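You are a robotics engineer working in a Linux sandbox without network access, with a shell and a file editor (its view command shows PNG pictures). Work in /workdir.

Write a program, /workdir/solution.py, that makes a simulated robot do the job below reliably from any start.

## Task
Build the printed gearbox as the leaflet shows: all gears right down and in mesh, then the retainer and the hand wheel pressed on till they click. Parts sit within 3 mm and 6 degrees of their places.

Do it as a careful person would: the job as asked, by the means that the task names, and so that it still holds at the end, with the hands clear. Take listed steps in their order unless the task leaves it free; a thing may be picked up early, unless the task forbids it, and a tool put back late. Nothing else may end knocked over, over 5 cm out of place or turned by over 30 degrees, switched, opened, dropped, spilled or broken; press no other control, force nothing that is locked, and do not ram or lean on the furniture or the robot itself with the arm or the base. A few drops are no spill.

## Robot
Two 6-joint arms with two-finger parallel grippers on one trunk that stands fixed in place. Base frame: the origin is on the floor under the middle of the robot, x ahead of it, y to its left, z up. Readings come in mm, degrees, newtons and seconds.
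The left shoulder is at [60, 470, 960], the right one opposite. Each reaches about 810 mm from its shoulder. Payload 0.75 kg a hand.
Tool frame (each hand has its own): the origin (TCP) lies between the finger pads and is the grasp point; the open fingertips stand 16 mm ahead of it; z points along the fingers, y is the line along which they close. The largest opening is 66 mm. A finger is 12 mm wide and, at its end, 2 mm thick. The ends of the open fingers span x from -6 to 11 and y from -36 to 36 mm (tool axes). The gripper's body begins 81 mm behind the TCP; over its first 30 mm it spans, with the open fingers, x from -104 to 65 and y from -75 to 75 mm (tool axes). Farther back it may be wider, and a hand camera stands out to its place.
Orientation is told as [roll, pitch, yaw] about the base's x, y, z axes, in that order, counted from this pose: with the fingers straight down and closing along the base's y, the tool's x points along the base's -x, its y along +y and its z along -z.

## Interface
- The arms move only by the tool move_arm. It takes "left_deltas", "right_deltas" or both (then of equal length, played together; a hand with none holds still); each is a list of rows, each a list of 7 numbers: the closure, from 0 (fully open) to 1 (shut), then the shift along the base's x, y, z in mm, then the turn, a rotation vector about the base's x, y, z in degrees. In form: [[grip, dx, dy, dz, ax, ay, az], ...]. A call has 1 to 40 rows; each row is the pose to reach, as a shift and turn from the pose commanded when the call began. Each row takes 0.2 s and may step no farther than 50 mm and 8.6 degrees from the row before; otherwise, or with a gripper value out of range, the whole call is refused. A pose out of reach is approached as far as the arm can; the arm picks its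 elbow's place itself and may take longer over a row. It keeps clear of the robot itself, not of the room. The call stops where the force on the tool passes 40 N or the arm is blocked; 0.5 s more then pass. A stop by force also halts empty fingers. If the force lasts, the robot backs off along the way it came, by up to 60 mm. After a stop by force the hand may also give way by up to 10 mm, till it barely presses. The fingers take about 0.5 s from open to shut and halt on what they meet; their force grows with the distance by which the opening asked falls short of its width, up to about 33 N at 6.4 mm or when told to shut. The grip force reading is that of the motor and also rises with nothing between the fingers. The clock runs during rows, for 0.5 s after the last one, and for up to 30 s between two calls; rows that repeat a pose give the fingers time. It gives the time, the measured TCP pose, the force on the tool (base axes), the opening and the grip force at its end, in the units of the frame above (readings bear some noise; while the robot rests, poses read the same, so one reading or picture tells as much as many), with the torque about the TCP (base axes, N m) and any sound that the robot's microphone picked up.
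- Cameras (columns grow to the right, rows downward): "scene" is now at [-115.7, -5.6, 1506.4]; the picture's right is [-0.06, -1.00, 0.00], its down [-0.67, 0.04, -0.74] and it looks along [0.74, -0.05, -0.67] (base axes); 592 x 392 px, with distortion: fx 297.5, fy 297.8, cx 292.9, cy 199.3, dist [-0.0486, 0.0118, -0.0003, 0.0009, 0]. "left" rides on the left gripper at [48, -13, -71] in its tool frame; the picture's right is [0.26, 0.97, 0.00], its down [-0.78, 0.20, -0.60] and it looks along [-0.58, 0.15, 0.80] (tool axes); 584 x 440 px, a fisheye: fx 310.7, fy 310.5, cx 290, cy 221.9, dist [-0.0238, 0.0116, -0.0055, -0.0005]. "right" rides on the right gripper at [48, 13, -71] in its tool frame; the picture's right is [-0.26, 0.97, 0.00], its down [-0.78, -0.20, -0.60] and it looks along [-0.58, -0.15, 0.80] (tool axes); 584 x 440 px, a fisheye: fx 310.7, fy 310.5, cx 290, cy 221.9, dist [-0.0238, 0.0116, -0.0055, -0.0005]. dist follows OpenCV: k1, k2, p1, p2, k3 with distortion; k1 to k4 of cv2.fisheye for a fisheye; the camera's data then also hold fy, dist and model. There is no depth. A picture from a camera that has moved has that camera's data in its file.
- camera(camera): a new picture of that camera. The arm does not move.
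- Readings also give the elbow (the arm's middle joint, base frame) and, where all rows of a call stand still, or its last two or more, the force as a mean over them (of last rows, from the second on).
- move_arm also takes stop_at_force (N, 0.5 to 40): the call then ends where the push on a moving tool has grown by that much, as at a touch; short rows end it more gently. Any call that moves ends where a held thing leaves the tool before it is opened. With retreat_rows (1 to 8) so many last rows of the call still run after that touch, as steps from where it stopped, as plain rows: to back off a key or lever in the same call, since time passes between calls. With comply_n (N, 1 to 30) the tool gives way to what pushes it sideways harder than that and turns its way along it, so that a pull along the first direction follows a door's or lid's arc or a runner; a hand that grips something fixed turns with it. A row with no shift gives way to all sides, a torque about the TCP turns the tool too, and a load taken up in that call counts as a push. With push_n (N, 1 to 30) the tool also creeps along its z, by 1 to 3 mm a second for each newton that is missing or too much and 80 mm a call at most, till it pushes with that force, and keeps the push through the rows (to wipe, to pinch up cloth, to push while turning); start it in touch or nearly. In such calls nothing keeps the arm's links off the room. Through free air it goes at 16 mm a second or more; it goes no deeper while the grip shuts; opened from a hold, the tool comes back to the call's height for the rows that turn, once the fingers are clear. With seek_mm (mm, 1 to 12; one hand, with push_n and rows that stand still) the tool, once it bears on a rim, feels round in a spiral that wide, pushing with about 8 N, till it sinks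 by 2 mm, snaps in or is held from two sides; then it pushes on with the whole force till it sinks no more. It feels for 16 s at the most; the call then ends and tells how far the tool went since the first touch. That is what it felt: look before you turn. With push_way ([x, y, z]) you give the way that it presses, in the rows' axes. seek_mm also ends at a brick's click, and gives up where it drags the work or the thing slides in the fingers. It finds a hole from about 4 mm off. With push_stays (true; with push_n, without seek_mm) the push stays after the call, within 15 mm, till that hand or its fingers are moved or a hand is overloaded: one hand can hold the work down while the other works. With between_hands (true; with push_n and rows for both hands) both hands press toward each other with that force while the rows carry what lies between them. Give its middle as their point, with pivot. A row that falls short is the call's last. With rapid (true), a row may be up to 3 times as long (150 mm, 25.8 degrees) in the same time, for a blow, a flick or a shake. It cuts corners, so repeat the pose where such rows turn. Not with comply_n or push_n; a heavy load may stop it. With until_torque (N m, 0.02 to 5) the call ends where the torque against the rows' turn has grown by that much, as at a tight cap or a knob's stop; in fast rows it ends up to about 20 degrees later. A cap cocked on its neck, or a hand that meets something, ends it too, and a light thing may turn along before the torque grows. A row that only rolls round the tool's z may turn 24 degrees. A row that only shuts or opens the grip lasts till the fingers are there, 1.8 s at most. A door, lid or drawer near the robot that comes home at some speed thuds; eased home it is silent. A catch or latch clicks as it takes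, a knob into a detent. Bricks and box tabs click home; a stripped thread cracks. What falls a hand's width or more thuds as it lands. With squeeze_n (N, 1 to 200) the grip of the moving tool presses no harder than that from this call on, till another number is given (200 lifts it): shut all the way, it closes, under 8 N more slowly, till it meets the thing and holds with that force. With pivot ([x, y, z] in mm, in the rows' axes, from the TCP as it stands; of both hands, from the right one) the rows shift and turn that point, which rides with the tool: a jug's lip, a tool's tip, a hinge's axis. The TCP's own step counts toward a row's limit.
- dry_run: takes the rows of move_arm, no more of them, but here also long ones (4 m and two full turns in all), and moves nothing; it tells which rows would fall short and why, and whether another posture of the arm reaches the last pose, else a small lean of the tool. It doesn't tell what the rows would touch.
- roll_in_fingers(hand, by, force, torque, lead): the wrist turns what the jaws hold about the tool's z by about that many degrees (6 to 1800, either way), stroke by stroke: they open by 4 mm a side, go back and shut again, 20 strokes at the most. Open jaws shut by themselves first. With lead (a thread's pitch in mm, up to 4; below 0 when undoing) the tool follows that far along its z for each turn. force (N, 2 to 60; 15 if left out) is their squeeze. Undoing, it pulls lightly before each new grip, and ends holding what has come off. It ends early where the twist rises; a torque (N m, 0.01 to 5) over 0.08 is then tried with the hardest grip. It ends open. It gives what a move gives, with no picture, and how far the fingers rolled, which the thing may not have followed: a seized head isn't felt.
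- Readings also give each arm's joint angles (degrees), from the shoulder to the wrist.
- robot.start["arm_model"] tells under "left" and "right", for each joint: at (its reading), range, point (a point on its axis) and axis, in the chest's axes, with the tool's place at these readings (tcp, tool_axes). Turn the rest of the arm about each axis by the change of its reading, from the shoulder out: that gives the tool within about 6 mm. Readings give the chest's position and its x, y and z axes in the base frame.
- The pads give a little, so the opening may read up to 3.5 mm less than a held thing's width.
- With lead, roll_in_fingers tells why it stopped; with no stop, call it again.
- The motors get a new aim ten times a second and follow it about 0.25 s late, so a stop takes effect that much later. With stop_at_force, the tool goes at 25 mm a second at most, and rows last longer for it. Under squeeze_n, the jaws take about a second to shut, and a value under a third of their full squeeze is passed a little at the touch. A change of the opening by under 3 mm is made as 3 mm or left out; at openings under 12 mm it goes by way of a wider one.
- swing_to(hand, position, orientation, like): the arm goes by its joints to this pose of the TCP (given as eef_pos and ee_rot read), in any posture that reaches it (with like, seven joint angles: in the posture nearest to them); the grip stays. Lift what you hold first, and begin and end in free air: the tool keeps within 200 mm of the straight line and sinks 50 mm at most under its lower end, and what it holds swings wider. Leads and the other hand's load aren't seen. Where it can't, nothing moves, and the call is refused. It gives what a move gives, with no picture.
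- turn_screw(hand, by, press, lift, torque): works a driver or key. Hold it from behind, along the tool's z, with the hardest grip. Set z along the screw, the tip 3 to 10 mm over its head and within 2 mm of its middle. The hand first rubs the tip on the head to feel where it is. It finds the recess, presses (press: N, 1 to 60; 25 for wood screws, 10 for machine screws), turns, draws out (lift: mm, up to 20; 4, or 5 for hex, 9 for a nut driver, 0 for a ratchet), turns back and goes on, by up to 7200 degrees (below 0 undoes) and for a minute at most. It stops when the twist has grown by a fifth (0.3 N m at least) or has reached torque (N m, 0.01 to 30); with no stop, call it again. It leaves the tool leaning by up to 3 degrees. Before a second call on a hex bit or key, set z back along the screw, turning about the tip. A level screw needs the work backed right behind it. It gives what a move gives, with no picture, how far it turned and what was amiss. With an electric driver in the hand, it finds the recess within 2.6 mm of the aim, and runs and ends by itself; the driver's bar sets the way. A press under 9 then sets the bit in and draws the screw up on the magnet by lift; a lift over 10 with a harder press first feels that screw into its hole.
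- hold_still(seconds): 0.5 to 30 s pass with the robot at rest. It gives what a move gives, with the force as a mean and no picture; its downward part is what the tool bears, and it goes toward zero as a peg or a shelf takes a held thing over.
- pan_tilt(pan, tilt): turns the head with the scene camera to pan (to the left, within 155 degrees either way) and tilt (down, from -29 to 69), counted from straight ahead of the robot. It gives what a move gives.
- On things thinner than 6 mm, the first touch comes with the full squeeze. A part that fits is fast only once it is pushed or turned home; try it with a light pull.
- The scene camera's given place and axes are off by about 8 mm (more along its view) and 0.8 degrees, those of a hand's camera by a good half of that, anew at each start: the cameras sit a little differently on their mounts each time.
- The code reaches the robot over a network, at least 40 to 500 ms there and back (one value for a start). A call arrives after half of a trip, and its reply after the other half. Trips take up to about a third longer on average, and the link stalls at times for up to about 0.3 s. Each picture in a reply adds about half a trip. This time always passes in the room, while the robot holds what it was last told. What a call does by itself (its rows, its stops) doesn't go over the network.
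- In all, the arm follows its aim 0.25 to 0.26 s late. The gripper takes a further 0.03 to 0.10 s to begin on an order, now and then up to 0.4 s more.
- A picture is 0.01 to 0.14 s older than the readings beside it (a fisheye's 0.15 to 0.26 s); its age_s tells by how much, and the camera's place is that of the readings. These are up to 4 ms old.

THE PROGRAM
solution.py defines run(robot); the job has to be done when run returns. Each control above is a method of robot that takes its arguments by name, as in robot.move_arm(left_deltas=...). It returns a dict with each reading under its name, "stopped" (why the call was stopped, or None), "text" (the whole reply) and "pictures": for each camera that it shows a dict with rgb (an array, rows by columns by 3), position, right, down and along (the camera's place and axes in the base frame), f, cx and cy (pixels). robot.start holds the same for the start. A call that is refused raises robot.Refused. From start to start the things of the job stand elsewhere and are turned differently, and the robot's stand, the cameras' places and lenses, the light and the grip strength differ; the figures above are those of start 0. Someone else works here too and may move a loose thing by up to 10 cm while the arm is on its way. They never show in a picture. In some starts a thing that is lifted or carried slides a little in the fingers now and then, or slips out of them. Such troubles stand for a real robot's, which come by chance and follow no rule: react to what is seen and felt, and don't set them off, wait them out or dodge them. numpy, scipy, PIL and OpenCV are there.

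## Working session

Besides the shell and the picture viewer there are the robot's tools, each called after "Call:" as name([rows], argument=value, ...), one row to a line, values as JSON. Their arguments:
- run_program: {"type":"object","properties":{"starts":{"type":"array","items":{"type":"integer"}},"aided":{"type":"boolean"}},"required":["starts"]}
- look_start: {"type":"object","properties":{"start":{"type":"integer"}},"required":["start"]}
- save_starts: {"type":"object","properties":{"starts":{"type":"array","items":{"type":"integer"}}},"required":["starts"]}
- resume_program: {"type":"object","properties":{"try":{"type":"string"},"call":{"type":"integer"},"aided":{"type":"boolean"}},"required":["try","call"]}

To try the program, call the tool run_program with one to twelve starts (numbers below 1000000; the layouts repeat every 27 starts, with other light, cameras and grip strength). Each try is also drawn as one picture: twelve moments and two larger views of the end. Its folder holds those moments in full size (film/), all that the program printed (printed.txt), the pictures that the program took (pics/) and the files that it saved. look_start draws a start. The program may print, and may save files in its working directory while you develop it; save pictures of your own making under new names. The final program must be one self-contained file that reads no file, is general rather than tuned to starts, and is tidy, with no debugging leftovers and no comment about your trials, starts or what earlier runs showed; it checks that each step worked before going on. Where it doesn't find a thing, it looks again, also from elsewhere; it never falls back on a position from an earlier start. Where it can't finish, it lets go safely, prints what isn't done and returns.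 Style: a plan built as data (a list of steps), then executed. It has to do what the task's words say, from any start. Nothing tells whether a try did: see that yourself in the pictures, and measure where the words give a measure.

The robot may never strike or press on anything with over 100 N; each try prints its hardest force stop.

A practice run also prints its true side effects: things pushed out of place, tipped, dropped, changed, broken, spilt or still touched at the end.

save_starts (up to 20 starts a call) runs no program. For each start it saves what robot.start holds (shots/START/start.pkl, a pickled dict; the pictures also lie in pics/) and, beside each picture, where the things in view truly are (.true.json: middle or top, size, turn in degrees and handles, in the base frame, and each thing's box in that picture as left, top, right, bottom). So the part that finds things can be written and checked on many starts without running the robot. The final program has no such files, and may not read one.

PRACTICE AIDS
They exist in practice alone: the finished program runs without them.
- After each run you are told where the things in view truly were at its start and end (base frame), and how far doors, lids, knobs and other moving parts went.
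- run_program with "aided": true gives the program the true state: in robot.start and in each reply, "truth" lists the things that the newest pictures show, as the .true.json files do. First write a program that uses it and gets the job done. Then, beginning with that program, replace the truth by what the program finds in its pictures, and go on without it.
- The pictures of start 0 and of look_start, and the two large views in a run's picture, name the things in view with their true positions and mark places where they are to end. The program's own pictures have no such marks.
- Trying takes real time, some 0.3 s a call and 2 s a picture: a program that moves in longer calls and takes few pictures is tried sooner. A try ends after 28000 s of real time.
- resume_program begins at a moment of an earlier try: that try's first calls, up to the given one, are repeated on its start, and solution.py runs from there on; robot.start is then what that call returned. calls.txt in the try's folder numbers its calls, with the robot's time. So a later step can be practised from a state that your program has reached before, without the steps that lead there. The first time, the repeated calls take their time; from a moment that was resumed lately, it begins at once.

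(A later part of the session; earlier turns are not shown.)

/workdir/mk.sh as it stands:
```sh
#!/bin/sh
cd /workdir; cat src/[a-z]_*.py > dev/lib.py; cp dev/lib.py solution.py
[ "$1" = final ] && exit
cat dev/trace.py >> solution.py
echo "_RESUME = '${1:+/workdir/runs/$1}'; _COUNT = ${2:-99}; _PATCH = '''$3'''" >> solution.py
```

```bash
cd /workdir; sed -n 1,290p src/h_job.py
```

```text
# ---------------------------------------------------------------- getting about and looking

PARK = {side: frame(leaning(-25 * sign, 15), [390, 340 * sign, 1000]) for side, sign in (("left", 1), ("right", -1))}
FIRST_LOOKS = [(330, 0, 15), (250, 35, 25), (230, -30, 25), (215, 0, 38)]  # distance, heading off the arm's line, lean
SWEEP = [(x, y, 0.0) for x in (40, -110, -230) for y in (-240, -120, 0, 120, 240)]  # where to search, from the board's middle


def find_base(view, near, within, levels, colours=()):
    """The base, as far as this picture tells its pose; parts of these colours may be on it."""
    maps, best, best_score = colour_maps(view, view.white), None, 0.5 - 0.1 * bool(colours)
    likeness = np.max([maps[colour] for colour in (BASE.colour, *colours)], axis=0)
    for level in levels:
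        for peak in colour_peaks(view, likeness, BASE.shape, level, near, within)[:3]:
            body, score, _ = identify(view, likeness, BASE.shape, peak, [(level, attitudes(BASE.shape), 0)])
            if score > best_score:
                best, best_score = body, score
    return best


def calibrate(hands, sightings):
    """Finds the joints' offsets from sightings (hand, joint readings, base in the camera's frame); gives the base's pose."""
    mounts = [hand.mount for hand in hands]
    doubt = np.r_[30, 30, 30, 10, np.tile([0.4, 0.7, 0.7, 2, 2, 2, 0.4, 0.4, 0.4, 0.4, 0.4, 0.4], len(hands))]

    def sighted():
        return [hand.tool_at(q) @ hand.mount @ seen for hand, q, seen in sightings]

    def unpack(x):
        for hand, mount, own in zip(hands, mounts, x[4:].reshape(-1, 12)):
            hand.offsets, hand.mount = own[:6], twist(own[6:]) @ mount
        return frame(turn(z=yaw_of(guess) + x[3]), guess[:3, 3] + x[:3])

    def misses(x):
        base = unpack(x)
        gaps = np.array([difference(spun(pose, wrap(yaw_of(pose) - yaw_of(base), 120) - yaw_of(pose) + yaw_of(base)), base) for pose in sighted()])
        return np.r_[(gaps / [0.8, 0.8, 0.8, 0.3, 0.3, 0.3]).ravel(), x / doubt]

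    guess = sighted()[0]
    base = unpack(least_squares(misses, np.zeros(len(doubt)), loss="soft_l1", f_scale=2, x_scale=doubt).x)
    if sum(np.linalg.norm(pose[:3, 3] - base[:3, 3]) > 6 for pose in sighted()) > 1:
        raise Trouble("the base doesn't stay where it is seen")
    return base


class Scout:
    """Takes the hands about the bench, and keeps what is known of it up to date."""

    def __init__(self, robot):
        self.robot = robot
        self.hands = [Hand(robot, side) for side in ("left", "right")]
        self.bench = self.planner = None
        self.luck = np.random.default_rng(0)  # varies a look that is repeated

    def travel(self, hand, goal):
        """Takes the hand to a pose, with the other one out of its way."""
        for other in self.hands:
            if other is not hand and np.linalg.norm(other.tool[:3, 3] - PARK[other.side][:3, 3]) > 40:
                self.carry(other, PARK[other.side])
        self.carry(hand, goal)

    def carry(self, hand, goal):
        """Takes the hand to a pose by the lowest way that is clear."""
        hand.drift = np.eye(4)
        room, start = Room(self.bench, hand.part), hand.tool
        points, margins = hand_cloud(round(hand.opening))
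        if hand.part:
            load = apply(hand.hold, hand.part.shape.skin[::3])
            points, margins = np.vstack([points, load]), np.r_[margins, np.zeros(len(load))]
        low, high = sorted([start[2, 3], goal[2, 3]])
        for level in [low, *np.arange(low + 15, high, 25), *(high + np.array([0, 12, 25, 40, 60, 85, 120, 160]))]:
            ups, downs = [[shifted(p, UP * rise) for rise in np.linspace(0, max(level - p[2, 3], 0), 4)] for p in (start, goal)]
            path = hand.solve(np.array(ups + downs[::-1]))
            path[:4] += hand.q - path[0]
            steps = int(np.linalg.norm(ups[-1][:3, 3] - downs[-1][:3, 3]) / 12 + np.abs(path[3] - path[4]).max() / 5) + 2
            across = (hand.tool_at(q) for q in np.linspace(path[3], path[4], steps))
            if path[:, 2].min() > 16 and all(room.gap(pose, (points, margins)) > 9 for pose in across):
                keep = np.abs(np.diff(path, axis=0)).max(1) > 1e-3
                if keep.any() and not hand.follow(list(path[1:][keep]), 28):
                    raise Trouble(f"the {hand.side} arm was stopped on its way")
                return
        raise Trouble(f"there is no clear way for the {hand.side} arm")

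    def view_of(self, point, far, height, heading=0, lean=25, hand=None):
        """A picture of a point by an empty hand, from about this far and with the fingertips at least this high over it."""
        options, room = [], Room(self.bench)
        for own in [hand] if hand else [h for h in self.hands if not h.part]:
            way = np.linalg.norm(own.tool[:3, 3] - point) / 250
            for turned, leaned, farther in itertools.product((0, -15, 15, -30, 30), (0, -10, 10, 20), (0, 25, 50, 90)):
                pose = own.aiming(point, far + farther, bearing(point - own.shoulder) + heading + turned, lean + leaned)
                cost = strain(own.solve(pose)) + abs(turned) / 30 + abs(leaned) / 20 + farther / 60 + way
                if apply(pose, TIP)[2] > point[2] + height and cost < np.inf:
                    options.append((cost, own, pose))
        for _, own, pose in sorted(options, key=lambda option: option[0]):
            if room.gap(pose, hand_cloud(WIDEST)) > 12:
                self.travel(own, pose)
                if own.opening < WIDEST - 4:
                    own.set_opening(WIDEST)
                return own.look()
        raise Trouble("no hand can get a view")

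    def spot_base(self):
        """Notes the base's rough place, as the head's camera and then a hand's shows it."""
        for tilt in (None, 45, 55, 35):
            if tilt:
                self.robot.pan_tilt(pan=0, tilt=tilt)
            view = View(self.robot.camera(camera="scene")["pictures"]["scene"])
            view.white = white_of(view)
            base = find_base(view, np.array([500.0, 0, 0]), 300, (725, 750, 775))
            if base:
                self.bench, near = Bench(frame(at=base.pose[:3, 3])), base.pose[:3, 3]
                base = find_base(self.view_of(near, 330, 180, 0, 15), near, 130, near[2] + np.arange(-48, 49, 12))
            if base:
                self.bench = Bench(frame(at=base.pose[:3, 3]))
                return
        raise Trouble("the base is not to be seen")

    def first_looks(self, hand):
        """Pictures of the base from several sides, by which the camera's place on the hand is measured too."""
        looks, mounts = [], []
        for far, heading, lean in FIRST_LOOKS:
            view = self.view_of(self.bench.base.pose[:3, 3], far, 105, heading * hand.outward, lean, hand)
            view.pose = hand.mount
            looks.append((hand, hand.q, view))
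            mounts.append(fit_mount(view, hand.opening))
        good = [untwist(inverse(hand.mount) @ mount) for mount, sharp in mounts if sharp > 0.85 * max(s for _, s in mounts)]
        hand.mount = hand.mount @ twist(np.median(good, axis=0))
        return looks

    def get_bearings(self):
        """Finds the base, learns how the arms and their cameras truly stand, and notes where the parts are."""
        for hand in self.hands:
            hand.set_opening(WIDEST)
            hand.swing(hand.solve(PARK[hand.side]))
        self.spot_base()
        bench = self.bench
        looks, sightings = [look for hand in self.hands for look in self.first_looks(hand)], []
        for hand, q, view in looks:
            view.pose, view.fingers = hand.tool_at(q) @ hand.mount, hand.fingers()
            base = find_base(view, bench.base.pose[:3, 3], 70, bench.base.pose[2, 3] + np.array([-7, 7]))
            if base:
                base.doubt = (10, 10, 10, 5, 5, 5)
                fit(view, [base])
                base.pose = spun(base.pose, wrap(yaw_of(base.pose), 120) - yaw_of(base.pose))
                sightings.append((hand, q, base.local(view)))
        if any(sum(sighting[0] is hand for sighting in sightings) < 2 for hand in self.hands):
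            raise Trouble("the hands' cameras don't show the base")
        bench.base.pose = bench.board.pose = calibrate(self.hands, sightings)
        for hand, q, view in looks:
            view.pose, view.fingers = hand.tool_at(q) @ hand.mount, hand.fingers()
        for _, _, view in looks[:: len(FIRST_LOOKS)]:
            bench.board.doubt = (6, 6, 0.01, 0.01, 0.01, 1)
            fit(view, [bench.board], None, (8, 6, 4, 3, 2))
        for _, _, view in looks:
            bench.survey(view)
        self.planner = Planner(bench, self.hands)

    def examine(self, part, hand=None, heading=0, lean=20):
        """Measures a loose part anew from near by; where it isn't there, it is forgotten."""
        view = self.view_of(part.middle, 125 + part.shape.radius, 40, heading, lean, hand)
        part.far = np.inf
        self.bench.survey(view)
        self.bench.forget(part)
        return next((p for p in self.bench.loose(part.kind) if p.far < 260 and np.linalg.norm(p.middle - part.middle) < 25), None)

    def take_stock(self, kinds):
        """Searches till no part of these kinds is missing, and looks closely at those that seem to lie askew."""
        bench = self.bench
        for kind in kinds:
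            near = bench.last_seen.get(kind, bench.base.pose[:3, 3])
            points = sorted(apply(bench.board.pose, np.array(SWEEP)), key=lambda point: np.linalg.norm(point - near))
            for point, far, heading in [(near, 210, 0), (near, 260, 35), *[(point, 250, 0) for point in points]]:
                if sum(p.kind is kind for p in bench.parts) < kind.count:
                    with contextlib.suppress(Trouble):
                        bench.survey(self.view_of(np.r_[point[:2], bench.floor(point)], far, 90, heading, 20))
            for _ in range(2 * kind.count):
                doubtful = [p for p in bench.loose(kind) if p.far > 200 and (tilt_of(p.pose) > 5 or p.score < 0.6)]
                if doubtful:
                    self.examine(doubtful[0])

    def anchor(self, view, load=None):
        """Corrects the camera's pose and the base's by the picture; tells whether the work showed well enough."""
        bench, guess, placed = self.bench, view.pose, self.bench.placed()
        fixed, maps = [bench.base, *placed], colour_maps(view, view.white)
        poses = [body.pose for body in fixed]
        shades = [Body(load.shape, load.pose, held=True, used=False)] if load else []
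        for part in placed:
            part.doubt = (0.1, 0.1, 0.3, 0.1, 0.1, 3)
        tried = []

        def try_from(camera, gears):
            view.pose = camera
            for part, pose in zip(placed, gears):
                part.pose = pose
            fit(view, fixed + shades, (3, 3, 3, 0.6, 0.6, 1), (9, 7, 5, 4, 3, 2, 1.5, 1.2, 1.2))
            seen = sum(body.seen for body in fixed)
            tried.append((sum(body.match * body.seen for body in fixed) / max(seen, 120), view.pose, [part.pose for part in placed]))
            tried.sort(key=lambda t: -t[0])

        for shift, gear_turn in [(np.zeros(3), 0), *[(np.zeros(3), a) for a in (10, -10)], *[(7 * direction(a), 0) for a in range(0, 360, 60)]]:
            try_from(shifted(guess, shift), [spun(pose, gear_turn * part.kind.gearing) for part, pose in zip(placed, poses[1:])])
            if len(tried) in (1, 3) and tried[0][0] > (0.56 if len(tried) == 1 else 0.44):
                break
        else:
            for _ in range(2):
                try_from(*tried[0][1:])
        match, view.pose, turned = tried[0]
        for part, pose, new in zip(placed, poses[1:], turned):
            part.pose = frame(turn(z=yaw_of(new)), pose[:3, 3])
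        shares = np.array([colour_share(view, maps[getattr(b, "kind", BASE).colour], b, [o for o in fixed + shades if o is not b]) for b in fixed])
        sighted = guess @ inverse(view.pose) @ bench.base.pose
        moved = np.linalg.norm(sighted[:3, 3] - bench.base.pose[:3, 3])
        bench.match, bench.share = match, shares[:, 0] @ shares[:, 1] / (shares[:, 1].sum() + 1e-6)
        if match > (0.32 if moved < 5 else 0.4) and bench.share > 0.42:
            view.pose = bench.slide_base(sighted) @ view.pose
            return True
        view.pose = guess
        for body, pose in zip(fixed, poses):
            body.pose = pose
        return False

    def view_of_work(self):
        """An anchored picture of the base with all that is on it; where the base has been moved, it is looked for."""
        bench = self.bench
        for far, heading in ((170, 0), (260, 0), (320, 25), (320, -25)):
            view = self.view_of(bench.base.pose[:3, 3] + 20 * UP, far, 60, heading)
            if self.anchor(view):
                return view
            start = bench.base.pose
            base = find_base(view, start[:3, 3], 140, [start[2, 3]], [part.kind.colour for part in bench.placed()])
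            for spin in (wrap(yaw_of(base.pose) - yaw_of(start), 120), 0, 12, -12, 24, -24) if base else ():
                bench.slide_base(frame(turn(z=yaw_of(start) + spin), base.pose[:3, 3]))
                if self.anchor(view):
                    return view
            bench.slide_base(start)
        raise Trouble("the base is not to be seen")


# ---------------------------------------------------------------- the work


class Job(Scout):
    """Takes parts, and puts them home."""

    def weigh_up(self, hand, view, thorough=False):
        """Measures how the part sits in the fingers."""
        part, start = hand.part, inverse(hand.mount) @ hand.hold
        if not hand.holds:
            raise Trouble(f"the {part.kind.name} is not in the fingers")
        others = [Body(b.shape, b.pose, used=False) for b in [self.bench.base, *self.bench.placed()]]
        likeness, tried = colour_maps(view, view.white)[part.kind.colour], []

        def slid(angles, shifts):
            spins = (0, -10, 10) if part.shape.period == 30 else (0, -3.3, 3.3)
            slides = [frame(turn(y=angle), TIP + shift) @ frame(at=-TIP) for angle in angles for shift in shifts]
            return [spun(inverse(hand.mount) @ slide @ hand.hold, spin) for slide in slides for spin in spins]

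        ways = [turn(y=angle) @ UP for angle in range(0, 360, 60)]
        near = slid((0, -9, 9), [0]) + slid([0], 4.5 * np.array([UP, -hand.tool[2, :3]]))
        wide = slid((-15, 15, -32, 32), (0, -7 * hand.tool[2, :3])) + slid([0], np.outer((4.5, 9), ways).reshape(-1, 3))
        for guesses, enough in (([start], np.inf if thorough else 0.88 * part.score), (near, np.clip(0.85 * part.score, 0.42, 0.5)), (wide, 0)):
            for guess in guesses:
                tried.append(Body(part.shape, guess, (3, 3, 3, *[3 if guesses is wide else 1] * 2, 5), held=True))
                fit(view, [tried[-1], *others], None, (4, 3, 2, 1.5, 1.2, 1.2) if guess is start else (10, 8, 6, 4, 3, 2, 1.5, 1.2))
            best = max(tried, key=lambda b: b.match - 0.006 * min(angle_between(b.pose[:3, 2], start[:3, 2]), 10))
            if best.match > enough:
                break
        if not confirmed(view, likeness, best, others):
            raise Trouble(f"it can't be seen how the {part.kind.name} sits in the fingers")
        hand.hold, part.score = hand.mount @ best.pose, best.match
        return best

    def approach(self, kind):
        """Plans the next move, with its part freshly measured by the hand that is to take it."""
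        bench, fresh, looker = self.bench, None, None
        for attempt in range(8):
            if not fresh:
                self.take_stock([kind])
            parts = bench.loose(kind)
            if not parts:
                raise Trouble(f"the {kind.name} is not to be seen")
            move = (fresh and self.planner.choose(kind, [fresh])) or self.planner.choose(kind, parts)
            if move is None:
                for part in parts:
                    self.examine(part, None, self.luck.uniform(-50, 50))
                raise Trouble(f"there is no way to take the {kind.name}")
            hand, heading = move.hand, bearing(move.grasp[:3, 1]) - 90
            if move.part is fresh and hand is looker:
                if attempt > 2 or (fresh.score > 0.68 and abs(wrap(bearing(hand.tool[:3, 1]) - 90 - heading)) < 60):
                    return move
            heading = np.clip(wrap(heading - bearing(move.part.middle - hand.shoulder)), -110, 110) + attempt * self.luck.uniform(-12, 12)
```

```bash
cd /workdir; sed -n 291,600p src/h_job.py; cat dev/trace.py
```

```text
            fresh, looker = self.examine(move.part, hand, heading, 28), hand
        raise Trouble(f"the {kind.name} doesn't stay where it is seen")

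    def follow_part(self, hand, part):
        """Corrects the pose of a part before the fingers by a picture; tells whether it is still there."""
        view, tried = hand.look(), []
        others = [Body(b.shape, b.pose, used=False) for b in [self.bench.base, *self.bench.parts] if b is not part]
        likeness = colour_maps(view, view.white)[part.kind.colour]
        if colour_share(view, likeness, part, others)[1] < 0.25:
            return True
        for shift in (np.zeros(3), *[4 * direction(a) for a in range(0, 360, 90)]):
            tried.append(Body(part.shape, shifted(part.pose, shift), (3, 3, 3, *[0.5 if tilt_of(part.pose) < 4 else 4] * 2, 4)))
            fit(view, [tried[-1], *others], None, (8, 6, 4, 3, 2, 1.5, 1.2))
            if tried[-1].match > 0.48:
                break
        best = max(tried, key=lambda b: b.match)
        part.pose, part.match = best.pose, best.match
        return confirmed(view, likeness, part, others)

    def take(self, move):
        """Brings the fingers round the part by sight, shuts them and lifts it."""
        hand, part = move.hand, move.part
        hand.set_opening(move.opening)
        self.travel(hand, before(move.grasp))
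        there = self.follow_part(hand, part)
        for look in range(5):
            miss = apply(inverse(hand.tool) @ move.grasp, TIP) - TIP
            if not there or np.linalg.norm(miss * [1, 0.5, 1]) < 1.1 + 0.4 * look:
                break
            hand.nudge(move.grasp, apply(hand.tool, TIP), 4 if look else 6)
            there = self.follow_part(hand, part)
        if not there or np.linalg.norm(miss * [1, 0.5, 1]) > 3:
            hand.move(before(hand.tool))
            self.bench.forget(part)
            raise Trouble(f"the {part.kind.name} is not between the fingers")
        hand.hold = shifted(inverse(hand.tool) @ part.pose, [0, -miss[1], 0])
        hand.set_opening(max(part.kind.width - 8, 0), 6)
        hand.part, hand.clicked = part, False
        hand.move(shifted(hand.tool, UP * 22), 8)
        self.weigh_up(hand, hand.look(), True)

    def goal_for(self, move):
        """The held part's pose at its place: upright, in mesh, and with the tool headed as planned."""
        kind = move.part.kind
        yaw = bearing((move.goal @ inverse(move.hold))[:3, 1]) - bearing(inverse(move.hand.hold)[:3, 1])
        if not move.home:
            return frame(turn(z=yaw), move.spot) @ tipped(kind.shape, inverse(move.hand.hold))
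        phase = self.bench.phase(kind)
        amiss = 0 if phase is None else wrap(phase - yaw, kind.shape.period)
        return frame(turn(z=yaw + amiss - np.clip(amiss, -kind.play, kind.play)), apply(self.bench.base.pose, move.seat))

    def over(self, move, height):
        """The tool's pose with the held part this high over its place."""
        return shifted(self.goal_for(move), UP * height) @ inverse(move.hand.hold)

    def miss(self, move):
        """Takes a picture, and gives how far the held part is from its place, and whether the work showed."""
        hand, view = move.hand, move.hand.look()
        anchored = self.anchor(view, self.weigh_up(hand, view))
        if anchored:
            hand.drift = view.pose @ inverse(hand.tool @ hand.mount) @ hand.drift
        return difference(hand.tool @ hand.hold, self.goal_for(move)), anchored

    def bring(self, move):
        """Carries the held part over its place, planning anew where it slides in the fingers or the base has moved."""
        hand, kind = move.hand, move.part.kind
        for _ in range(5):
            spot = apply(self.bench.base.pose, move.seat) if move.home else move.spot
            move = self.planner.put(hand, spot, move.seat, move.goal)
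            if move is None:
                raise Trouble(f"the {kind.name} can't be put there as it is held")
            self.travel(hand, self.over(move, kind.entry - kind.seat + 14 if move.home else 22))
            if not move.home:
                self.weigh_up(hand, hand.look())
            elif not self.miss(move)[1]:
                self.view_of_work()
                continue
            slide = apply(inverse(hand.hold), TIP) - apply(inverse(move.hold), TIP)
            if np.linalg.norm(slide) < 3 and angle_between(hand.hold[:3, 2], move.hold[:3, 2]) < 5:
                return move
        raise Trouble(f"the {kind.name} doesn't get to its place")

    def line_up(self, move, height):
        """Steers the held part by sight till it hangs this high straight over its place, or a little higher."""
        hand = move.hand
        miss = difference(hand.tool @ hand.hold, self.goal_for(move))
        for look in range(3):
            hand.nudge(self.over(move, np.clip(miss[2] - 2, height, height + 3)), (hand.tool @ hand.hold)[:3, 3])
            miss, _ = self.miss(move)
            if np.linalg.norm(miss[:2]) < 1.3 + 0.3 * look and np.linalg.norm(miss[3:]) < 2 and miss[2] > height - 3:
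                break

    def thread(self, move):
        """Lowers the part onto what it has to fit, at first by sight alone and then by feel, and on to its place."""
        hand, kind = move.hand, move.part.kind
        level = kind.entry - kind.seat
        for feel in (0, 0, 0, 0, 3, 0, 4):
            self.line_up(move, level + 2.5)
            hand.lower(self.over(move, level - 6))
            height = self.miss(move)[0][2]
            if height > level - 2 and feel:
                hand.seek(5, feel)
                height = self.miss(move)[0][2]
            for _ in range(3):
                if level - 2 < height or height < move.drop + 2:
                    break
                start = height
                hand.lower(self.over(move, move.drop), 5)
                height = self.miss(move)[0][2]
                if height > start - 3:
                    break
            if height < level - 4 and np.linalg.norm(difference(hand.tool @ hand.hold, self.goal_for(move))[:2]) < 9:
                return
        raise Trouble(f"the {kind.name} doesn't go on")

    @staticmethod
    def press(hand, point):
        """Presses straight down, harder and harder, till a little after the click."""
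        lowest = hand.tool[2, 3] - 18
        for force in (7, 12, 17, 22, 26, 30, 33, 33):
            heard = hand.clicked or hand.tool[2, 3] < lowest
            if not hand.bear(np.clip(hand.force - UP * force, -8, 8) * [0.7, 0.7, 1], point) or (heard and force > 12):
                break
        hand.relax()

    def snap_on(self, move):
        """Presses the held part on, setting it anew where it doesn't click."""
        hand = move.hand
        for attempt in range(3):
            if attempt:
                self.line_up(move, 9)
                hand.lower(self.over(move, 0))
            self.press(hand, (hand.tool @ hand.hold)[:3, 3])
            if hand.clicked:
                return

    def press_from_above(self, hand, part):
        """Presses a part on with the fingertips, beside the shaft or over it."""
        top = apply(part.pose, UP * part.shape.high[2])
        rot = hand.tool[:3, :3]
        pose = frame(rot, top - rot @ (TIP + [5 * np.sign(-rot[2, 0]), 0, 0]))
        hand.set_opening(21 if part.kind is RETAINER else 8)
        hand.move(shifted(pose, UP * 7))
        hand.set_opening(13 if part.kind is RETAINER else 8)
        hand.lower(shifted(pose, -UP * 3))
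        self.press(hand, top)
        hand.set_opening(21)
        hand.move(shifted(hand.tool, UP * 30), 12, False)

    @staticmethod
    def let_go(hand):
        part, hand.part = hand.part, None
        part.pose, part.far = hand.tool @ hand.hold, np.inf
        hand.set_opening(part.kind.width + RELEASE)
        hand.move(shifted(hand.tool, UP * 30), 12, False)

    def inspect(self, part, seat, clicked):
        """Counts the part as placed if a picture shows it right down in its place."""
        bench, kind = self.bench, part.kind
        released, phase = part.pose, bench.phase(kind)
        home = frame(turn(z=yaw_of(released) + (0 if phase is None else wrap(phase - yaw_of(released), kind.shape.period))), apply(bench.base.pose, seat))
        part.pose, part.seat = home, seat
        try:
            view = self.view_of_work()
        except Trouble:
            part.pose, part.seat = released, None
            view = self.view_of_work()
            part.pose = frame(home[:3, :3], apply(bench.base.pose, seat))
        home, part.seat = part.pose, None
        others, tried = [Body(b.shape, b.pose, used=False) for b in [bench.base, *bench.placed()]], []
        for height, spin in itertools.product((0, 5, 11, 20), (0, -1, 1) if kind.shape.period <= 30 else (0,)):
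            tried.append(Body(kind.shape, spun(shifted(home, UP * height), spin * kind.shape.period / 3), (0.3, 0.3, 4, 1, 1, 4)))
            fit(view, [tried[-1], *others], None, (6, 4, 3, 2, 1.5, 1.2))
        best = max(tried, key=lambda b: b.match + 0.03 * (abs(b.pose[2, 3] - home[2, 3]) < 2))
        share = colour_share(view, colour_maps(view, view.white)[kind.colour], best, others)[0]
        there, down = best.match > 0.28 and share > 0.55, abs(best.pose[2, 3] - home[2, 3]) < 2.5 and tilt_of(best.pose) < 3
        self.verdict = best, share, home
        if there and (clicked if kind.clicks else down):
            part.pose, part.seat = frame(turn(z=yaw_of(best.pose)), home[:3, 3]), seat
        elif there:
            part.pose, part.far = best.pose, 0
        else:
            bench.forget(part)
        bench.survey(view, [other for other in KINDS if other is not kind or not there or part.seat is not None])

    def set_down(self, move):
        """Stands the held part on a free spot, to be taken anew."""
        move = self.bring(move)
        move.hand.move(self.over(move, 6), 8)
        move.hand.lower(self.over(move, -1.5))
        self.let_go(move.hand)
        move.part.pose = move.rest

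    def deliver(self, move):
        hand, part = move.hand, move.part
        if not move.home:
            return self.set_down(move)
        move = self.bring(move)
        self.thread(move)
        if part.kind.clicks:
            self.snap_on(move)
        self.let_go(hand)
        if part.kind.clicks and not hand.clicked:
            self.press_from_above(hand, part)
        self.inspect(part, move.seat, hand.clicked)

    def recover(self):
        """After a mishap: sets down what is still held, notes what is lost and takes the hand clear."""
        for hand in self.hands:
            if hand.holds:
                with contextlib.suppress(Trouble, self.robot.Refused):
                    move = self.planner.put_aside(hand)
                    if move:
                        self.set_down(move)
            if hand.part:
                part, low = hand.part, hand.tool
                if hand.holds:
                    low[2, 3] = self.bench.floor(low[:3, 3])
                    with contextlib.suppress(Trouble):
                        hand.lower(low, 4)
                self.let_go(hand)
                self.bench.forget(part)
                self.carry(hand, shifted(hand.tool, UP * 40))

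    def install(self, kind, count):
        """Goes on till so many parts of this kind are in their places."""
        for tries_left in range(7, -1, -1):
            grasp = None
            try:
                if len(self.bench.placed(kind)) >= count:
                    return
                move = self.approach(kind)
                grasp = move.grasp
                self.take(move)
                self.deliver(move)
            except (Trouble, self.robot.Refused):
                self.planner.failed += [] if grasp is None else [grasp]
                with contextlib.suppress(Trouble, self.robot.Refused):
                    self.recover()
                if not tries_left:
                    raise
        if len(self.bench.placed(kind)) < count:
            raise Trouble(f"the {kind.name} doesn't stay in its place")

    def find_all(self):
        for tries_left in (2, 1, 0):
            try:
                self.get_bearings()
                return self.take_stock(KINDS)
            except Trouble:
                if not tries_left:
                    raise

    def park(self):
        for hand in self.hands:
            self.carry(hand, PARK[hand.side])


# ---------------------------------------------------------------- the plan

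PLAN = [
    ("find the base and the parts", Job.find_all, ()),
    ("sun gear onto the centre pin", Job.install, (SUN, 1)),
    ("first planet gear onto a tall pin", Job.install, (PLANET, 1)),
    ("second planet gear onto a tall pin", Job.install, (PLANET, 2)),
    ("third planet gear onto a tall pin", Job.install, (PLANET, 3)),
    ("ring gear round the planets", Job.install, (RING, 1)),
    ("retainer pressed on till it clicks", Job.install, (RETAINER, 1)),
    ("hand wheel pressed on till it clicks", Job.install, (WHEEL, 1)),
    ("hands clear", Job.park, ()),
]


def run(robot):
    job = Job(robot)
    for number, (_, action, arguments) in enumerate(PLAN):
        try:
            action(job, *arguments)
        except (Trouble, robot.Refused) as trouble:
            if job.bench:
                with contextlib.suppress(Trouble, robot.Refused):
                    job.recover()
                    job.park()
            print(f"Stopped: {trouble}. Not done: {'; '.join(step[0] for step in PLAN[number:-1])}.")
            return
    print("The gearbox is built.")


# ======== development tracing
import pickle, time, traceback, os
np.set_printoptions(suppress=True, linewidth=220, precision=1)
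_LOG = open('trace.txt', 'w'); _N = [0]; _JOB = [None]; _T0 = time.time(); _PICS = [0]; _CALLS = [0]; _STATES = []; _SIM = [0]; _TRUTH = [None]; _STEP = [0]
def _log(*a):
    print(f'[{_CALLS[0]} {time.time()-_T0-_SIM[0]:.0f}+{_SIM[0]:.0f}s]', *a, file=_LOG, flush=True)
def _draw(view, bodies, name):
    im = cv2.resize((((view.rgb[..., ::-1] / 255) ** 0.75) * 255).astype(np.uint8), None, fx=2, fy=2, interpolation=cv2.INTER_CUBIC)
    for b in bodies:
        i = edges_in_sight(view, b, bodies, 3000)
        for u, v in view.project(apply(b.local(view), b.shape.point[i])): im[int(2*v+1), int(2*u+1)] = (255, 0, 255) if b.held else (0, 0, 255)
    cv2.imwrite(f'ov_{_CALLS[0]:03d}_{name}.jpg', im[:640, 200:1000], [cv2.IMWRITE_JPEG_QUALITY, 92])
def _wrap(cls, name, after=None, before_=None):
    f = getattr(cls, name)
    def g(*a, **k):
        if before_: before_(*a, **k)
        try: r = f(*a, **k)
        except Trouble as e:
            _log('TROUBLE in', name, e); raise
        if after: after(r, *a, **k)
        return r
    setattr(cls, name, g)
def _pp(p): return f'{p.kind.name[:6]} {p.pose[:3,3]} tilt {tilt_of(p.pose):.0f} yaw {yaw_of(p.pose):.0f} s{p.score:.2f} d{p.far:.0f}'
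_VIEW = [None]; _LASTQ = [None]
def _look(r, h): _VIEW[0] = r; _STATES.append((_CALLS[0], h.side, r.pose.copy(), h.mount.copy(), h.opening, h.white, None if h.part is None else (h.part.kind.name, h.hold.copy()), _JOB[0].bench.base.pose.copy(), _JOB[0].bench.board.pose.copy(), [(p.kind.name, p.pose.copy(), p.seat) for p in _JOB[0].bench.parts]))
_wrap(Hand, 'look', _look)
_wrap(Scout, '__init__', lambda r, j, rb: _JOB.__setitem__(0, j))
def _bear(r, j):
    _log('base', j.bench.base.pose[:3, 3], round(yaw_of(j.bench.base.pose), 2), 'board', j.bench.board.pose[:3, 3], *[f'{h.side} {h.offsets} {h.mount[:3, 3]}' for h in j.hands])
    for p in j.bench.parts: _log('  ', _pp(p))
_wrap(Scout, 'get_bearings', _bear)
def _hl(t): return f'hd {bearing(t[:3,1])-90:.0f} ln {angle_between(t[:3,2],-UP):.0f}'
def _mv(m): return f'{"home" if m.home else "spot"} {m.goal[:2,3].round()} {_hl(m.goal@inverse(m.hold))} drop {m.drop} q {m.hand.solve(m.goal@inverse(m.hold))[[1,2,4]].round()}'
_wrap(Planner, 'choose', lambda m, *a: _log('plan', m and f'{m.hand.side} {_pp(m.part)} cost {m.cost:.1f} pick {_hl(m.grasp)} open {m.opening:.0f} -> {_mv(m)}'))
_wrap(Planner, 'put', lambda m, p, h, spot, seat, like=None: like is not None and _log('put', m and f'cost {m.cost:.1f} {_mv(m)}'))
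def _weigh(r, j, h, view, th=False):
    ch = untwist(inverse(_LASTQ[0]) @ h.hold)
    if th or np.abs(ch).max() > 3: _log('held' if th else 'SLID', h.part.kind.name, f'm{r.match:.2f}', 'open', h.opening, 'change', ch, 'tip', apply(inverse(h.hold), TIP)); _draw(view, [r], 'held')
_wrap(Job, 'weigh_up', _weigh, lambda j, h, v, t=False: _LASTQ.__setitem__(0, h.hold.copy()))
def _miss(r, j, m):
    h = m.hand; b = j.bench; t = _tr(h.part)
    _log('  miss', r[0], '' if r[1] else 'UNANCHORED', f'm{h.part.score:.2f} a{b.match:.2f}/{b.share:.2f}', 'F', h.force, t)
    _DATA.append((h.part.kind.name, r, h.tool @ h.mount, h.tool @ h.hold, b.base.pose.copy(), m.seat, _TRUTH[0], _CALLS[0]))
    _draw(_VIEW[0], [b.base, *b.placed(), Body(h.part.shape, inverse(h.mount) @ h.hold, held=True)], 'miss')
_DATA = []
_wrap(Job, 'miss', _miss)
for _n in ('take', 'approach', 'bring', 'thread', 'recover', 'set_down'): _wrap(Job, _n)
for _n in ('carry', 'view_of', 'view_of_work'): _wrap(Scout, _n)
_wrap(Job, 'recover', None, lambda j: _log('RECOVER', [(h.side, h.opening, h.part and h.part.kind.name) for h in j.hands]))
_wrap(Job, 'press_from_above', None, lambda j, h, p: _log('ABOVE'))
_wrap(Motors, 'bear', lambda r, h, f, p: _log('  bear ->', h.force, round(h.tool[2, 3], 1)))
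_wrap(Scout, 'examine', lambda r, j, p, h=None, *a: _log('looked' if h else 'examined', '' if h else _pp(p), '->', r and _pp(r)))
_wrap(Job, 'follow_part', lambda r, j, h, p: _log('  follow', r, f'm{p.match:.2f}', p.pose[:3, 3], round(tilt_of(p.pose))))
_wrap(Scout, 'view_of', None, lambda j, p, far, h, *a, **k: h == 90 and _log('SEARCH', p))
def _tr(part):
    if not _TRUTH[0]: return ''
    base = [t for t in _TRUTH[0] if t['name'] == 'gearbox base']
    own = [t for t in _TRUTH[0] if part.kind.name in t['name']]
    if not base or not own: return ''
    h = [h for h in _JOB[0].hands if h.part is part]
    mid = apply(h[0].tool @ h[0].hold, part.shape.middle) if h else part.middle
    t = min(own, key=lambda t: np.linalg.norm(np.array(t['centre']) - mid))
    return f"TRUE {np.array(t['centre'])-[*base[0]['centre'][:2],750]} t{t['tilt']} y{t['yaw']:.0f} base {np.array([*base[0]['centre'][:2],base[0]['yaw']])}"
_wrap(Motors, 'seek', lambda r, h, *a: _log('  seek'))
_FZ = []
_wrap(Hand, 'move', lambda r, h, *a: _FZ.append(round(h.force[2], 1)))
_wrap(Hand, 'lower', lambda r, h, *a: _log('  lower', r, np.array(_FZ)), lambda *a: _FZ.clear())
def _insp(r, j, p, seat, clicked):
    b = j.bench; best, share, home = j.verdict; _draw(_VIEW[0], [b.base, *[q for q in b.placed() if q is not p], best], 'insp')
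    _log('inspect', 'PLACED' if p.seat is not None else 'NOT PLACED', p.kind.name, f'a{b.match:.2f}/{b.share:.2f} m{best.match:.2f}/{share:.2f}', difference(best.pose, home)[:5], _tr(p))
_wrap(Job, 'inspect', _insp)
_SHARED = {k.name: k for k in [BASE, *KINDS]} | {k.name + '_s': k.shape for k in [BASE, *KINDS]} | {'board': BOARD}
def _snap(tag, *state):
    ids = {id(v): k for k, v in _SHARED.items()}
    with open(f'snap_{_CALLS[0]:03d}_{tag}.pkl', 'wb') as f:
        p = pickle.Pickler(f); p.persistent_id = lambda o: ids.get(id(o))
        p.dump((_STEP[0], _flat(state)))
_CLS = {c.__name__: c for c in (Job, Hand, Bench, Body, Part, Planner, Move)}
def _flat(state):
    objs = []
    def enc(o):
        if type(o).__name__ in _CLS:
            if not any(o is x for x, _ in objs):
                d = {}; objs.append((o, d))
                d.update({k: enc(v) for k, v in o.__dict__.items() if k not in ('reply', 'verdict')})
            return ('@', next(i for i, (x, _) in enumerate(objs) if x is o))
        if isinstance(o, list): return [enc(v) for v in o]
        return o
    top = enc(list(state))
    return top, [(type(o).__name__, d) for o, d in objs]
def _unflat(top, objs):
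    made = [object.__new__(_CLS[n]) for n, _ in objs]
    def dec(o):
        if isinstance(o, tuple) and len(o) == 2 and isinstance(o[0], str) and o[0] == '@': return made[o[1]]
        if isinstance(o, list): return [dec(v) for v in o]
        return o
    for m, (_, d) in zip(made, objs): m.__dict__.update({k: dec(v) for k, v in d.items()})
    return dec(top)
_wrap(Job, 'deliver', None, lambda j, m: _snap('deliver', j, m))
def _step(n, name):
    def f(job, *a):
        _STEP[0] = n; _log('==', PLAN[n][0]); _snap('step', job)
        return getattr(job, name)(*a)
    return f
_NAMES = {'find': 'find_all', 'hands': 'park', 'check': 'check'}
PLAN[:] = [(t, _step(n, _NAMES.get(t.split()[0], 'install')), a) for n, (t, f, a) in enumerate(PLAN)]
class _Robot:
    def __init__(s, r): s.r = r; s.start = r.start; s.Refused = r.Refused
    def __getattr__(s, n):
        def f(**k):
            _CALLS[0] += 1; t = time.time()
            try: o = getattr(s.r, n)(**k)
            except s.r.Refused as e: _log('REFUSED', n, str(e)[:200]); raise
            _SIM[0] += time.time() - t
            if n == 'camera': _TRUTH[0] = o.get('truth')
            extra = [l for l in o['text'].split('\n') if not l.startswith(('t:', 'left_', 'right_', 'chest', 'head', 'left joints', 'right joints', 'stops so far'))]
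            if n != 'camera' and extra: _log('SAID', [e.replace('the commanded pose is now the measured one', 'CM')[:150] for e in extra])
            return o
        return f
_run = run
def run(robot):
    global _T0; _T0 = time.time()
    robot = _SHARED['robot'] = _Robot(robot)
    try:
        if _RESUME:
            u = pickle.Unpickler(open(_RESUME, 'rb')); u.persistent_load = _SHARED.__getitem__
            step, flat = u.load(); job, *rest = _unflat(*flat); _JOB[0] = job; _STEP[0] = step
            _CALLS[0] = int(os.path.basename(_RESUME).split('_')[1])
            if _PATCH: exec(_PATCH)
            if rest:
                try: job.deliver(*rest)
                except Trouble: job.recover()
            for _, action, arguments in PLAN[step:step + _COUNT]: action(job, *arguments)
        else: _run(robot)
    except Trouble as e: print('TROUBLE', e)
    except Exception: traceback.print_exc(file=_LOG); print(traceback.format_exc()[-150:])
    pickle.dump(_STATES, open('states.pkl', 'wb')); pickle.dump(_DATA, open('data.pkl', 'wb')); _log('end')
```

```bash
cd /workdir; ls runs | tail -15; ls runs/030* | head -5; for d in runs/030*100* runs/030*101*; do echo $d; ls $d | grep snap; done; cat tr.sh; cat dev/sum.py
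```

```text
029_start25
029_start26
029_start7
030_start100
030_start101
030_start102
030_start103
030_start104
030_start105
030_start106
030_start107
030_start108
030_start109
030_start11
030_start110
runs/030_start100:
calls.txt
data.pkl
film
film.png
runs/030_start100
snap_000_step.pkl
snap_032_step.pkl
snap_044_deliver.pkl
snap_062_step.pkl
snap_073_deliver.pkl
snap_097_step.pkl
snap_107_deliver.pkl
snap_131_step.pkl
snap_141_deliver.pkl
snap_167_step.pkl
snap_178_deliver.pkl
snap_195_step.pkl
snap_206_deliver.pkl
snap_234_step.pkl
snap_244_deliver.pkl
snap_266_step.pkl
runs/030_start101
snap_000_step.pkl
snap_025_step.pkl
snap_035_deliver.pkl
snap_053_step.pkl
snap_063_deliver.pkl
snap_089_step.pkl
snap_099_deliver.pkl
snap_120_step.pkl
snap_132_deliver.pkl
snap_154_step.pkl
snap_167_deliver.pkl
snap_185_step.pkl
snap_196_deliver.pkl
snap_225_step.pkl
snap_235_deliver.pkl
snap_258_step.pkl
#!/bin/sh
# ./tr.sh [run] [from-pattern]
r=${1:-$(ls runs | tail -1)}; sed -n "/${2:-.}/,\$p" runs/$r/trace.txt | sed 's/ \+/ /g; s/\[ /[/g; s/ \]/]/g; s/\. / /g; s/\.\]/]/g; s/\.0\([], ]\)/\1/g' | cut -c1-${W:-215}
"""python3 dev/sum.py 025 : one block for each start, with what was out of the ordinary"""
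import sys, glob, re, os
for d in sorted(sum([glob.glob(f'/workdir/runs/{r}*') for r in sys.argv[1:]],[]), key=lambda d:(d.split('/')[-1][:3],int(d.split('start')[-1]))):
    if not os.path.exists(d+'/trace.txt'): print(d,'no trace'); continue
    L=[re.sub(r'\s+',' ',l).replace('[ ','[').replace(' ]',']') for l in open(d+'/trace.txt')]
    pecks=[]; ev=[]; last=''; amin=1; imin=1; un=0; hm=1
    for l in L:
        m=re.match(r'\[(\d+) ([\d+]+)s\] (.*)',l)
        if not m: ev.append(l[:110]); continue
        c,t,s=m.groups()
        if s.startswith('=='): pecks.append('')
        elif s.startswith('plan') and pecks: hand=s[5].upper() if s[5] in 'lr' else '?'; spot='spot' in s
        elif s.startswith('held'): pecks[-1]+=hand+('~' if spot else '')
        elif s.startswith('lower'): pecks[-1]+='.' if 'True' in s else 'x'
        elif s.startswith('seek'): pecks[-1]+='S'
        elif s.startswith('miss'):
            k=re.search(r'm([\d.]+) a([\d.]+)/',s); hm=min(hm,float(k[1]))
            if 'UNANCH' in s: un+=1; pecks[-1]+='u'
            else: amin=min(amin,float(k[2]))
        elif s.startswith('inspect'):
            imin=min(imin,float(re.search(r' m([\d.]+)/',s)[1]))
            if 'NOT' in s: ev.append(c+' '+s[8:130])
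        elif s.startswith('TROUBLE'):
            msg=s.split(' ',3)[3]
            if msg!=last: ev.append(c+' !'+s[11:90])
            last=msg; continue
        elif s.startswith('SEARCH'): pecks[-1]+='?'
        elif s.startswith('examined'): pecks[-1]+='e'
        elif s.startswith('SLID'): pecks[-1]+='/'
        elif s.startswith('ABOVE'): pecks[-1]+='A'
        elif s.startswith('REFUSED'): ev.append(c+' '+s[:120])
        elif s.startswith('SAID'):
            if 'snap' in s or 'click' in s: pecks[-1]+='*'
            elif 'first touch' not in s: ev.append(c+' '+s[6:100])
        last=''
    print(d.split('start')[-1],'|',open(d+'/printed.txt').read().strip()[:90].replace('The gearbox is built.','ok'),f'{c} calls {t}s a{amin} h{hm} i{imin} |',' '.join(p or '-' for p in pecks[:8]))
    for e in ev[:14]: print('     ',e)
```

```bash
cd /workdir; ./mk.sh 030_start100/snap_178_deliver.pkl 4 "job.bench.slide_base(spun(shifted(job.bench.base.pose, np.array([-45.,-75,0])), 22))"; tail -1 solution.py
```

```text
_RESUME = '/workdir/runs/030_start100/snap_178_deliver.pkl'; _COUNT = 4; _PATCH = '''job.bench.slide_base(spun(shifted(job.bench.base.pose, np.array([-45.,-75,0])), 22))'''
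```

Call:
resume_program(try="030_start100", call=178, aided=true)

```text
start 100: the program ran to its end; ended at 1031 s after 251 calls; force stops 0; side effects: none; picture: runs/031_start100/film.png
truly, at the start (base frame, mm): sun gear middle [472.0, 145.0, 779.0], turned -79.0 degrees; planet gear middle [413.0, -167.0, 758.0], turned 36.0 degrees; planet gear middle [415.0, -255.0, 758.0], turned -176.0 degrees; planet gear middle [619.0, -156.0, 762.0], turned -18.0 degrees; ring gear middle [625.0, 162.0, 757.0], turned 83.0 degrees; three-armed retainer middle [600.0, -256.0, 763.0], turned -70.0 degrees; hand wheel middle [468.0, 70.0, 759.0], turned -81.0 degrees; gearbox base middle [555.0, -60.0, 771.0], turned -90.0 degrees; gearbox kit board middle [550.0, -60.0, 745.0], turned -90.0 degrees; folded teal t-shirt middle [522.0, -500.0, 792.0], turned -90.0 degrees; folded teal t-shirt middle [533.0, -501.0, 771.0], turned -89.0 degrees; teal t-shirt middle [565.0, 424.0, 779.0], its own corners (two of the hem, then the upper outer ends) [[560.0, 343.0, 746.0], [542.0, 419.0, 745.0], [663.0, 440.0, 745.0], [492.0, 363.0, 747.0]], the middle of its top edge [618.0, 514.0, 745.0], 17% lying open; folded teal t-shirt middle [525.0, -497.0, 750.0], turned -91.0 degrees; washing tub middle [575.0, 415.0, 770.0], turned 0.0 degrees
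truly, at the end (base frame, mm): sun gear middle [553.0, -58.0, 789.0], turned -94.0 degrees; planet gear middle [535.0, -35.0, 772.0], turned -145.0 degrees; planet gear middle [542.0, -86.0, 772.0], turned -147.0 degrees; planet gear middle [583.0, -54.0, 772.0], turned -23.0 degrees; ring gear middle [553.0, -57.0, 767.0], turned 102.0 degrees; three-armed retainer middle [560.0, -50.0, 788.0], turned -39.0 degrees; hand wheel middle [553.0, -58.0, 816.0], turned -94.0 degrees; teal t-shirt middle [565.0, 424.0, 779.0], its own corners (two of the hem, then the upper outer ends) [[560.0, 343.0, 746.0], [542.0, 419.0, 745.0], [663.0, 440.0, 745.0], [492.0, 363.0, 747.0]], the middle of its top edge [618.0, 514.0, 745.0], 17% lying open; folded teal t-shirt middle [522.0, -500.0, 792.0], turned -90.0 degrees; washing tub middle [575.0, 415.0, 770.0], turned 0.0 degrees; folded teal t-shirt middle [533.0, -501.0, 771.0], turned -89.0 degrees; folded teal t-shirt middle [525.0, -497.0, 750.0], turned -91.0 degrees; gearbox base middle [553.0, -58.0, 771.0], turned -82.0 degrees; boxed spool middle [350.0, 746.0, 1055.0], turned 0.0 degrees; gearbox kit board middle [550.0, -60.0, 745.0], turned -90.0 degrees; boxed spool middle [435.0, 754.0, 1055.0], turned 0.0 degrees
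```

```bash
cd /workdir; cat runs/031_start100/printed.txt; W=190 ./tr.sh 031_start100 | head -70
```

```text
[178 0+0s] put None
[178 0+0s] TROUBLE in bring the ring gear can't be put there as it is held
[178 0+0s] TROUBLE in deliver the ring gear can't be put there as it is held
[178 0+0s] RECOVER [('left', 10.1, 'ring gear'), ('right', 65.9, None)]
[178 0+0s] put cost 0.8 spot [595 118] hd -10 ln 45 drop 0 q [57 67 26]
[186 0+29s] lower False [0.5 1.8 3 5]
[188 0+33s] == ring gear round the planets
[188 57+33s] plan left ring g [594.8 117.7 748.1] tilt 0 yaw -8 s0.64 dinf cost 3 pick hd 7 ln 35 open 33 -> spot [345 -83] hd 0 ln 35 drop 0 q [54 69 51]
[191 60+60s] looked -> ring g [596.6 116.4 748.9] tilt 0 yaw -8 s0.96 d181
[191 115+60s] plan left ring g [596.6 116.4 748.9] tilt 0 yaw -8 s0.96 d181 cost 2.7 pick hd 12 ln 30 open 33 -> spot [345 -83] hd 0 ln 30 drop 0 q [54 67 52]
[194 115+86s] follow True m0.66 [597 116.5 749.5] 1
[196 116+89s] follow True m0.60 [596.8 117 749.1] 0
[199 116+125s] held ring gear m0.63 open 10.1 change [0.5 0.1 -0.2 -0.1 -0.3 -8.1] tip [-20.9 43.7 6.9]
[199 116+125s] put cost 0.4 spot [345 -83] hd 5 ln 30 drop 0 q [56 63 56]
[206 116+147s] lower True [0.6 -0.1 -2.3 0.4]
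[208 127+151s] plan right ring g [345.1 -82.6 738.1] tilt 0 yaw -22 s0.64 dinf cost 1.7 pick hd -30 ln 35 open 33 -> home [507 -135] hd -5 ln 35 drop 0 q [49 74 43]
[211 129+168s] looked -> ring g [345.7 -85.8 738.2] tilt 1 yaw -22 s0.96 d178
[211 139+168s] plan right ring g [345.7 -85.8 738.2] tilt 1 yaw -22 s0.96 d178 cost 1.4 pick hd -30 ln 29 open 33 -> home [507 -135] hd -55 ln 30 drop 0 q [50 71 70]
[214 139+181s] follow True m0.67 [345.9 -86 738.3] 0
[216 139+184s] follow True m0.66 [345.9 -86 738.2] 0
[219 140+192s] held ring gear m0.67 open 9.8 change [-0.2 0.3 0.5 -0.1 0.1 -0.5] tip [-3.5 -48.6 6.3]
[219 140+192s] put cost 0.7 home [507 -135] hd -54 ln 30 drop 0 q [50 71 70]
[221 141+204s] miss [1.1 -3.6 26.2 -0.2 -0.2 -0.4] UNANCHORED m0.69 a0.15/0.00 F [0.2 0.1 1.1] TRUE [-46 -75 43] t0 y52 base [557 -65 -87]
[225 145+227s] put cost 0.9 home [553 -63] hd -29 ln 30 drop 0 q [58 54 65]
[228 146+249s] miss [-2.7 -1.2 23.2 -0.9 0.5 -0.2] UNANCHORED m0.65 a0.33/0.38 F [-1.8 -2.7 1] TRUE [-3 -1 41] t1 y78 base [557 -65 -87]
[231 148+267s] put cost 0.8 home [553 -64] hd -22 ln 30 drop 0 q [55 59 58]
[234 150+284s] miss [-4.8 -1.5 21.9 -0.7 0.3 0.2] UNANCHORED m0.64 a0.32/0.35 F [-3.2 -2.9 1.5] TRUE [-5 -2 39] t1 y85 base [557 -65 -87]
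[237 152+299s] put cost 0.8 home [553 -64] hd -22 ln 30 drop 0 q [55 60 58]
[240 153+317s] miss [-2.6 0.6 25 -0.3 0.1 0.2] UNANCHORED m0.65 a0.34/0.36 F [-2.2 -2.1 0.7] TRUE [-3 1 42] t0 y85 base [557 -65 -87]
[243 155+333s] put cost 0.8 home [553 -64] hd -22 ln 30 drop 0 q [55 60 58]
[246 156+349s] miss [-3.2 -0.2 24.8 -0.3 0.1 0.2] UNANCHORED m0.65 a0.32/0.34 F [-1.5 -1.9 0.4] TRUE [-3 -1 42] t0 y84 base [557 -65 -87]
[249 158+365s] TROUBLE in bring the ring gear doesn't get to its place
[249 158+365s] TROUBLE in deliver the ring gear doesn't get to its place
[249 158+365s] RECOVER [('left', 65.9, None), ('right', 9.8, 'ring gear')]
[249 158+365s] put cost 0.6 spot [345 -283] hd -47 ln 30 drop 0 q [24 133 40]
[257 158+394s] lower False [0.7 1.2 5.1]
[259 162+398s] plan right ring g [345.4 -282.6 738.1] tilt 0 yaw -40 s0.68 dinf cost 1.5 pick hd -50 ln 30 open 33 -> home [553 -64] hd -25 ln 30 drop 0 q [56 58 60]
[262 164+406s] looked -> ring g [344.4 -283.5 738.2] tilt 1 yaw -40 s0.98 d178
[262 167+406s] plan right ring g [344.4 -283.5 738.2] tilt 1 yaw -40 s0.98 d178 cost 1.3 pick hd -60 ln 30 open 33 -> home [553 -64] hd -25 ln 30 drop 0 q [56 58 60]
[265 167+414s] follow True m0.69 [344.4 -283.7 738.5] 0
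[267 167+417s] follow True m0.66 [344.4 -283.4 738.5] 0
[270 168+425s] held ring gear m0.67 open 10.1 change [-0.5 0.2 0.7 0.2 0 0.5] tip [-13.7 -46.4 6.4]
[270 168+425s] put cost 0.7 home [553 -64] hd -25 ln 30 drop 0 q [57 57 61]
[272 170+434s] miss [0.1 -2.1 24.7 -0.4 0.2 -0.2] UNANCHORED m0.66 a0.38/0.35 F [0.1 -0.6 1.3] TRUE [0 -2 42] t0 y94 base [557 -65 -87]
[275 171+450s] put cost 0.8 home [553 -64] hd -25 ln 30 drop 0 q [56 57 61]
[278 173+466s] miss [-3.6 -0.3 22.8 -0.6 0.4 0.1] UNANCHORED m0.66 a0.35/0.35 F [-1.5 -2.3 1.5] TRUE [-4 -1 40] t0 y94 base [557 -65 -87]
[281 175+480s] put cost 0.8 home [553 -64] hd -25 ln 30 drop 0 q [56 58 60]
[284 176+497s] miss [-3.2 -0.8 22 -0.5 0.4 0.1] UNANCHORED m0.65 a0.33/0.35 F [-2.4 -2.7 1.4] TRUE [-3 -1 39] t0 y94 base [557 -65 -87]
[287 178+513s] put cost 0.8 home [553 -64] hd -25 ln 30 drop 0 q [56 58 60]
[290 179+530s] miss [-4.4 -2 21 -0.8 0.6 0] UNANCHORED m0.66 a0.33/0.36 F [-1.9 -1.3 0.6] TRUE [-5 -2 38] t1 y94 base [557 -65 -87]
[293 181+546s] put cost 0.8 home [553 -64] hd -25 ln 30 drop 0 q [56 58 60]
[296 182+561s] miss [-3.9 -2.1 21 -0.8 0.6 -0.1] UNANCHORED m0.66 a0.34/0.36 F [-3.4 -3.3 0.6] TRUE [-4 -3 38] t1 y94 base [557 -65 -87]
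[299 184+577s] TROUBLE in bring the ring gear doesn't get to its place
[299 184+577s] TROUBLE in deliver the ring gear doesn't get to its place
[299 184+577s] RECOVER [('left', 65.9, None), ('right', 10.1, 'ring gear')]
[299 184+577s] put cost 0.6 spot [345 -283] hd -47 ln 30 drop 0 q [24 133 40]
[307 184+606s] lower False [0.8 3.8 13.3]
[309 187+610s] plan right ring g [345.4 -282.6 738.1] tilt 0 yaw -27 s0.67 dinf cost 1.5 pick hd -22 ln 35 open 33 -> home [553 -64] hd 20 ln 35 drop 0 q [56 60 35]
[312 189+617s] looked -> ring g [345.6 -282.7 738.5] tilt 1 yaw -27 s0.96 d180
[312 193+617s] plan right ring g [345.6 -282.7 738.5] tilt 1 yaw -27 s0.96 d180 cost 1.6 pick hd -12 ln 34 open 33 -> home [553 -64] hd 20 ln 35 drop 0 q [56 60 35]
[315 193+625s] follow True m0.71 [345.9 -283.5 738.1] 0
[317 193+628s] follow True m0.65 [345.8 -283.5 738.4] 0
[319 193+630s] follow True m0.65 [345.9 -283.7 738.4] 0
[322 194+637s] held ring gear m0.68 open 9.8 change [-1.5 -0.5 0.6 -0 -0 -1] tip [-9.7 47.5 4.9]
[322 194+637s] put cost 1.3 home [553 -64] hd 21 ln 35 drop 0 q [56 60 35]
[324 195+646s] miss [-0.4 -1.9 25.3 -0.5 0.3 -0.4] UNANCHORED m0.63 a0.35/0.39 F [0.4 0.8 0.9] TRUE [-1 -2 43] t0 y104 base [557 -65 -87]
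[327 197+663s] put cost 1 home [553 -64] hd 21 ln 35 drop 0 q [56 60 35]
[330 199+680s] miss [-4.4 -0.4 21.8 -0.4 0.9 -0.3] UNANCHORED m0.63 a0.35/0.42 F [-0.8 -3 0.5] TRUE [-5 0 39] t0 y104 base [557 -65 -87]
[333 201+698s] put cost 1 home [553 -64] hd 21 ln 36 drop 0 q [56 61 34]
[336 202+716s] miss [-5.1 -2 20 -0.4 0.6 4.5] m0.62 a0.34/0.45 F [-2.9 -2.5 0.7] TRUE [-5 -1 38] t0 y105 base [557 -65 -87]
```

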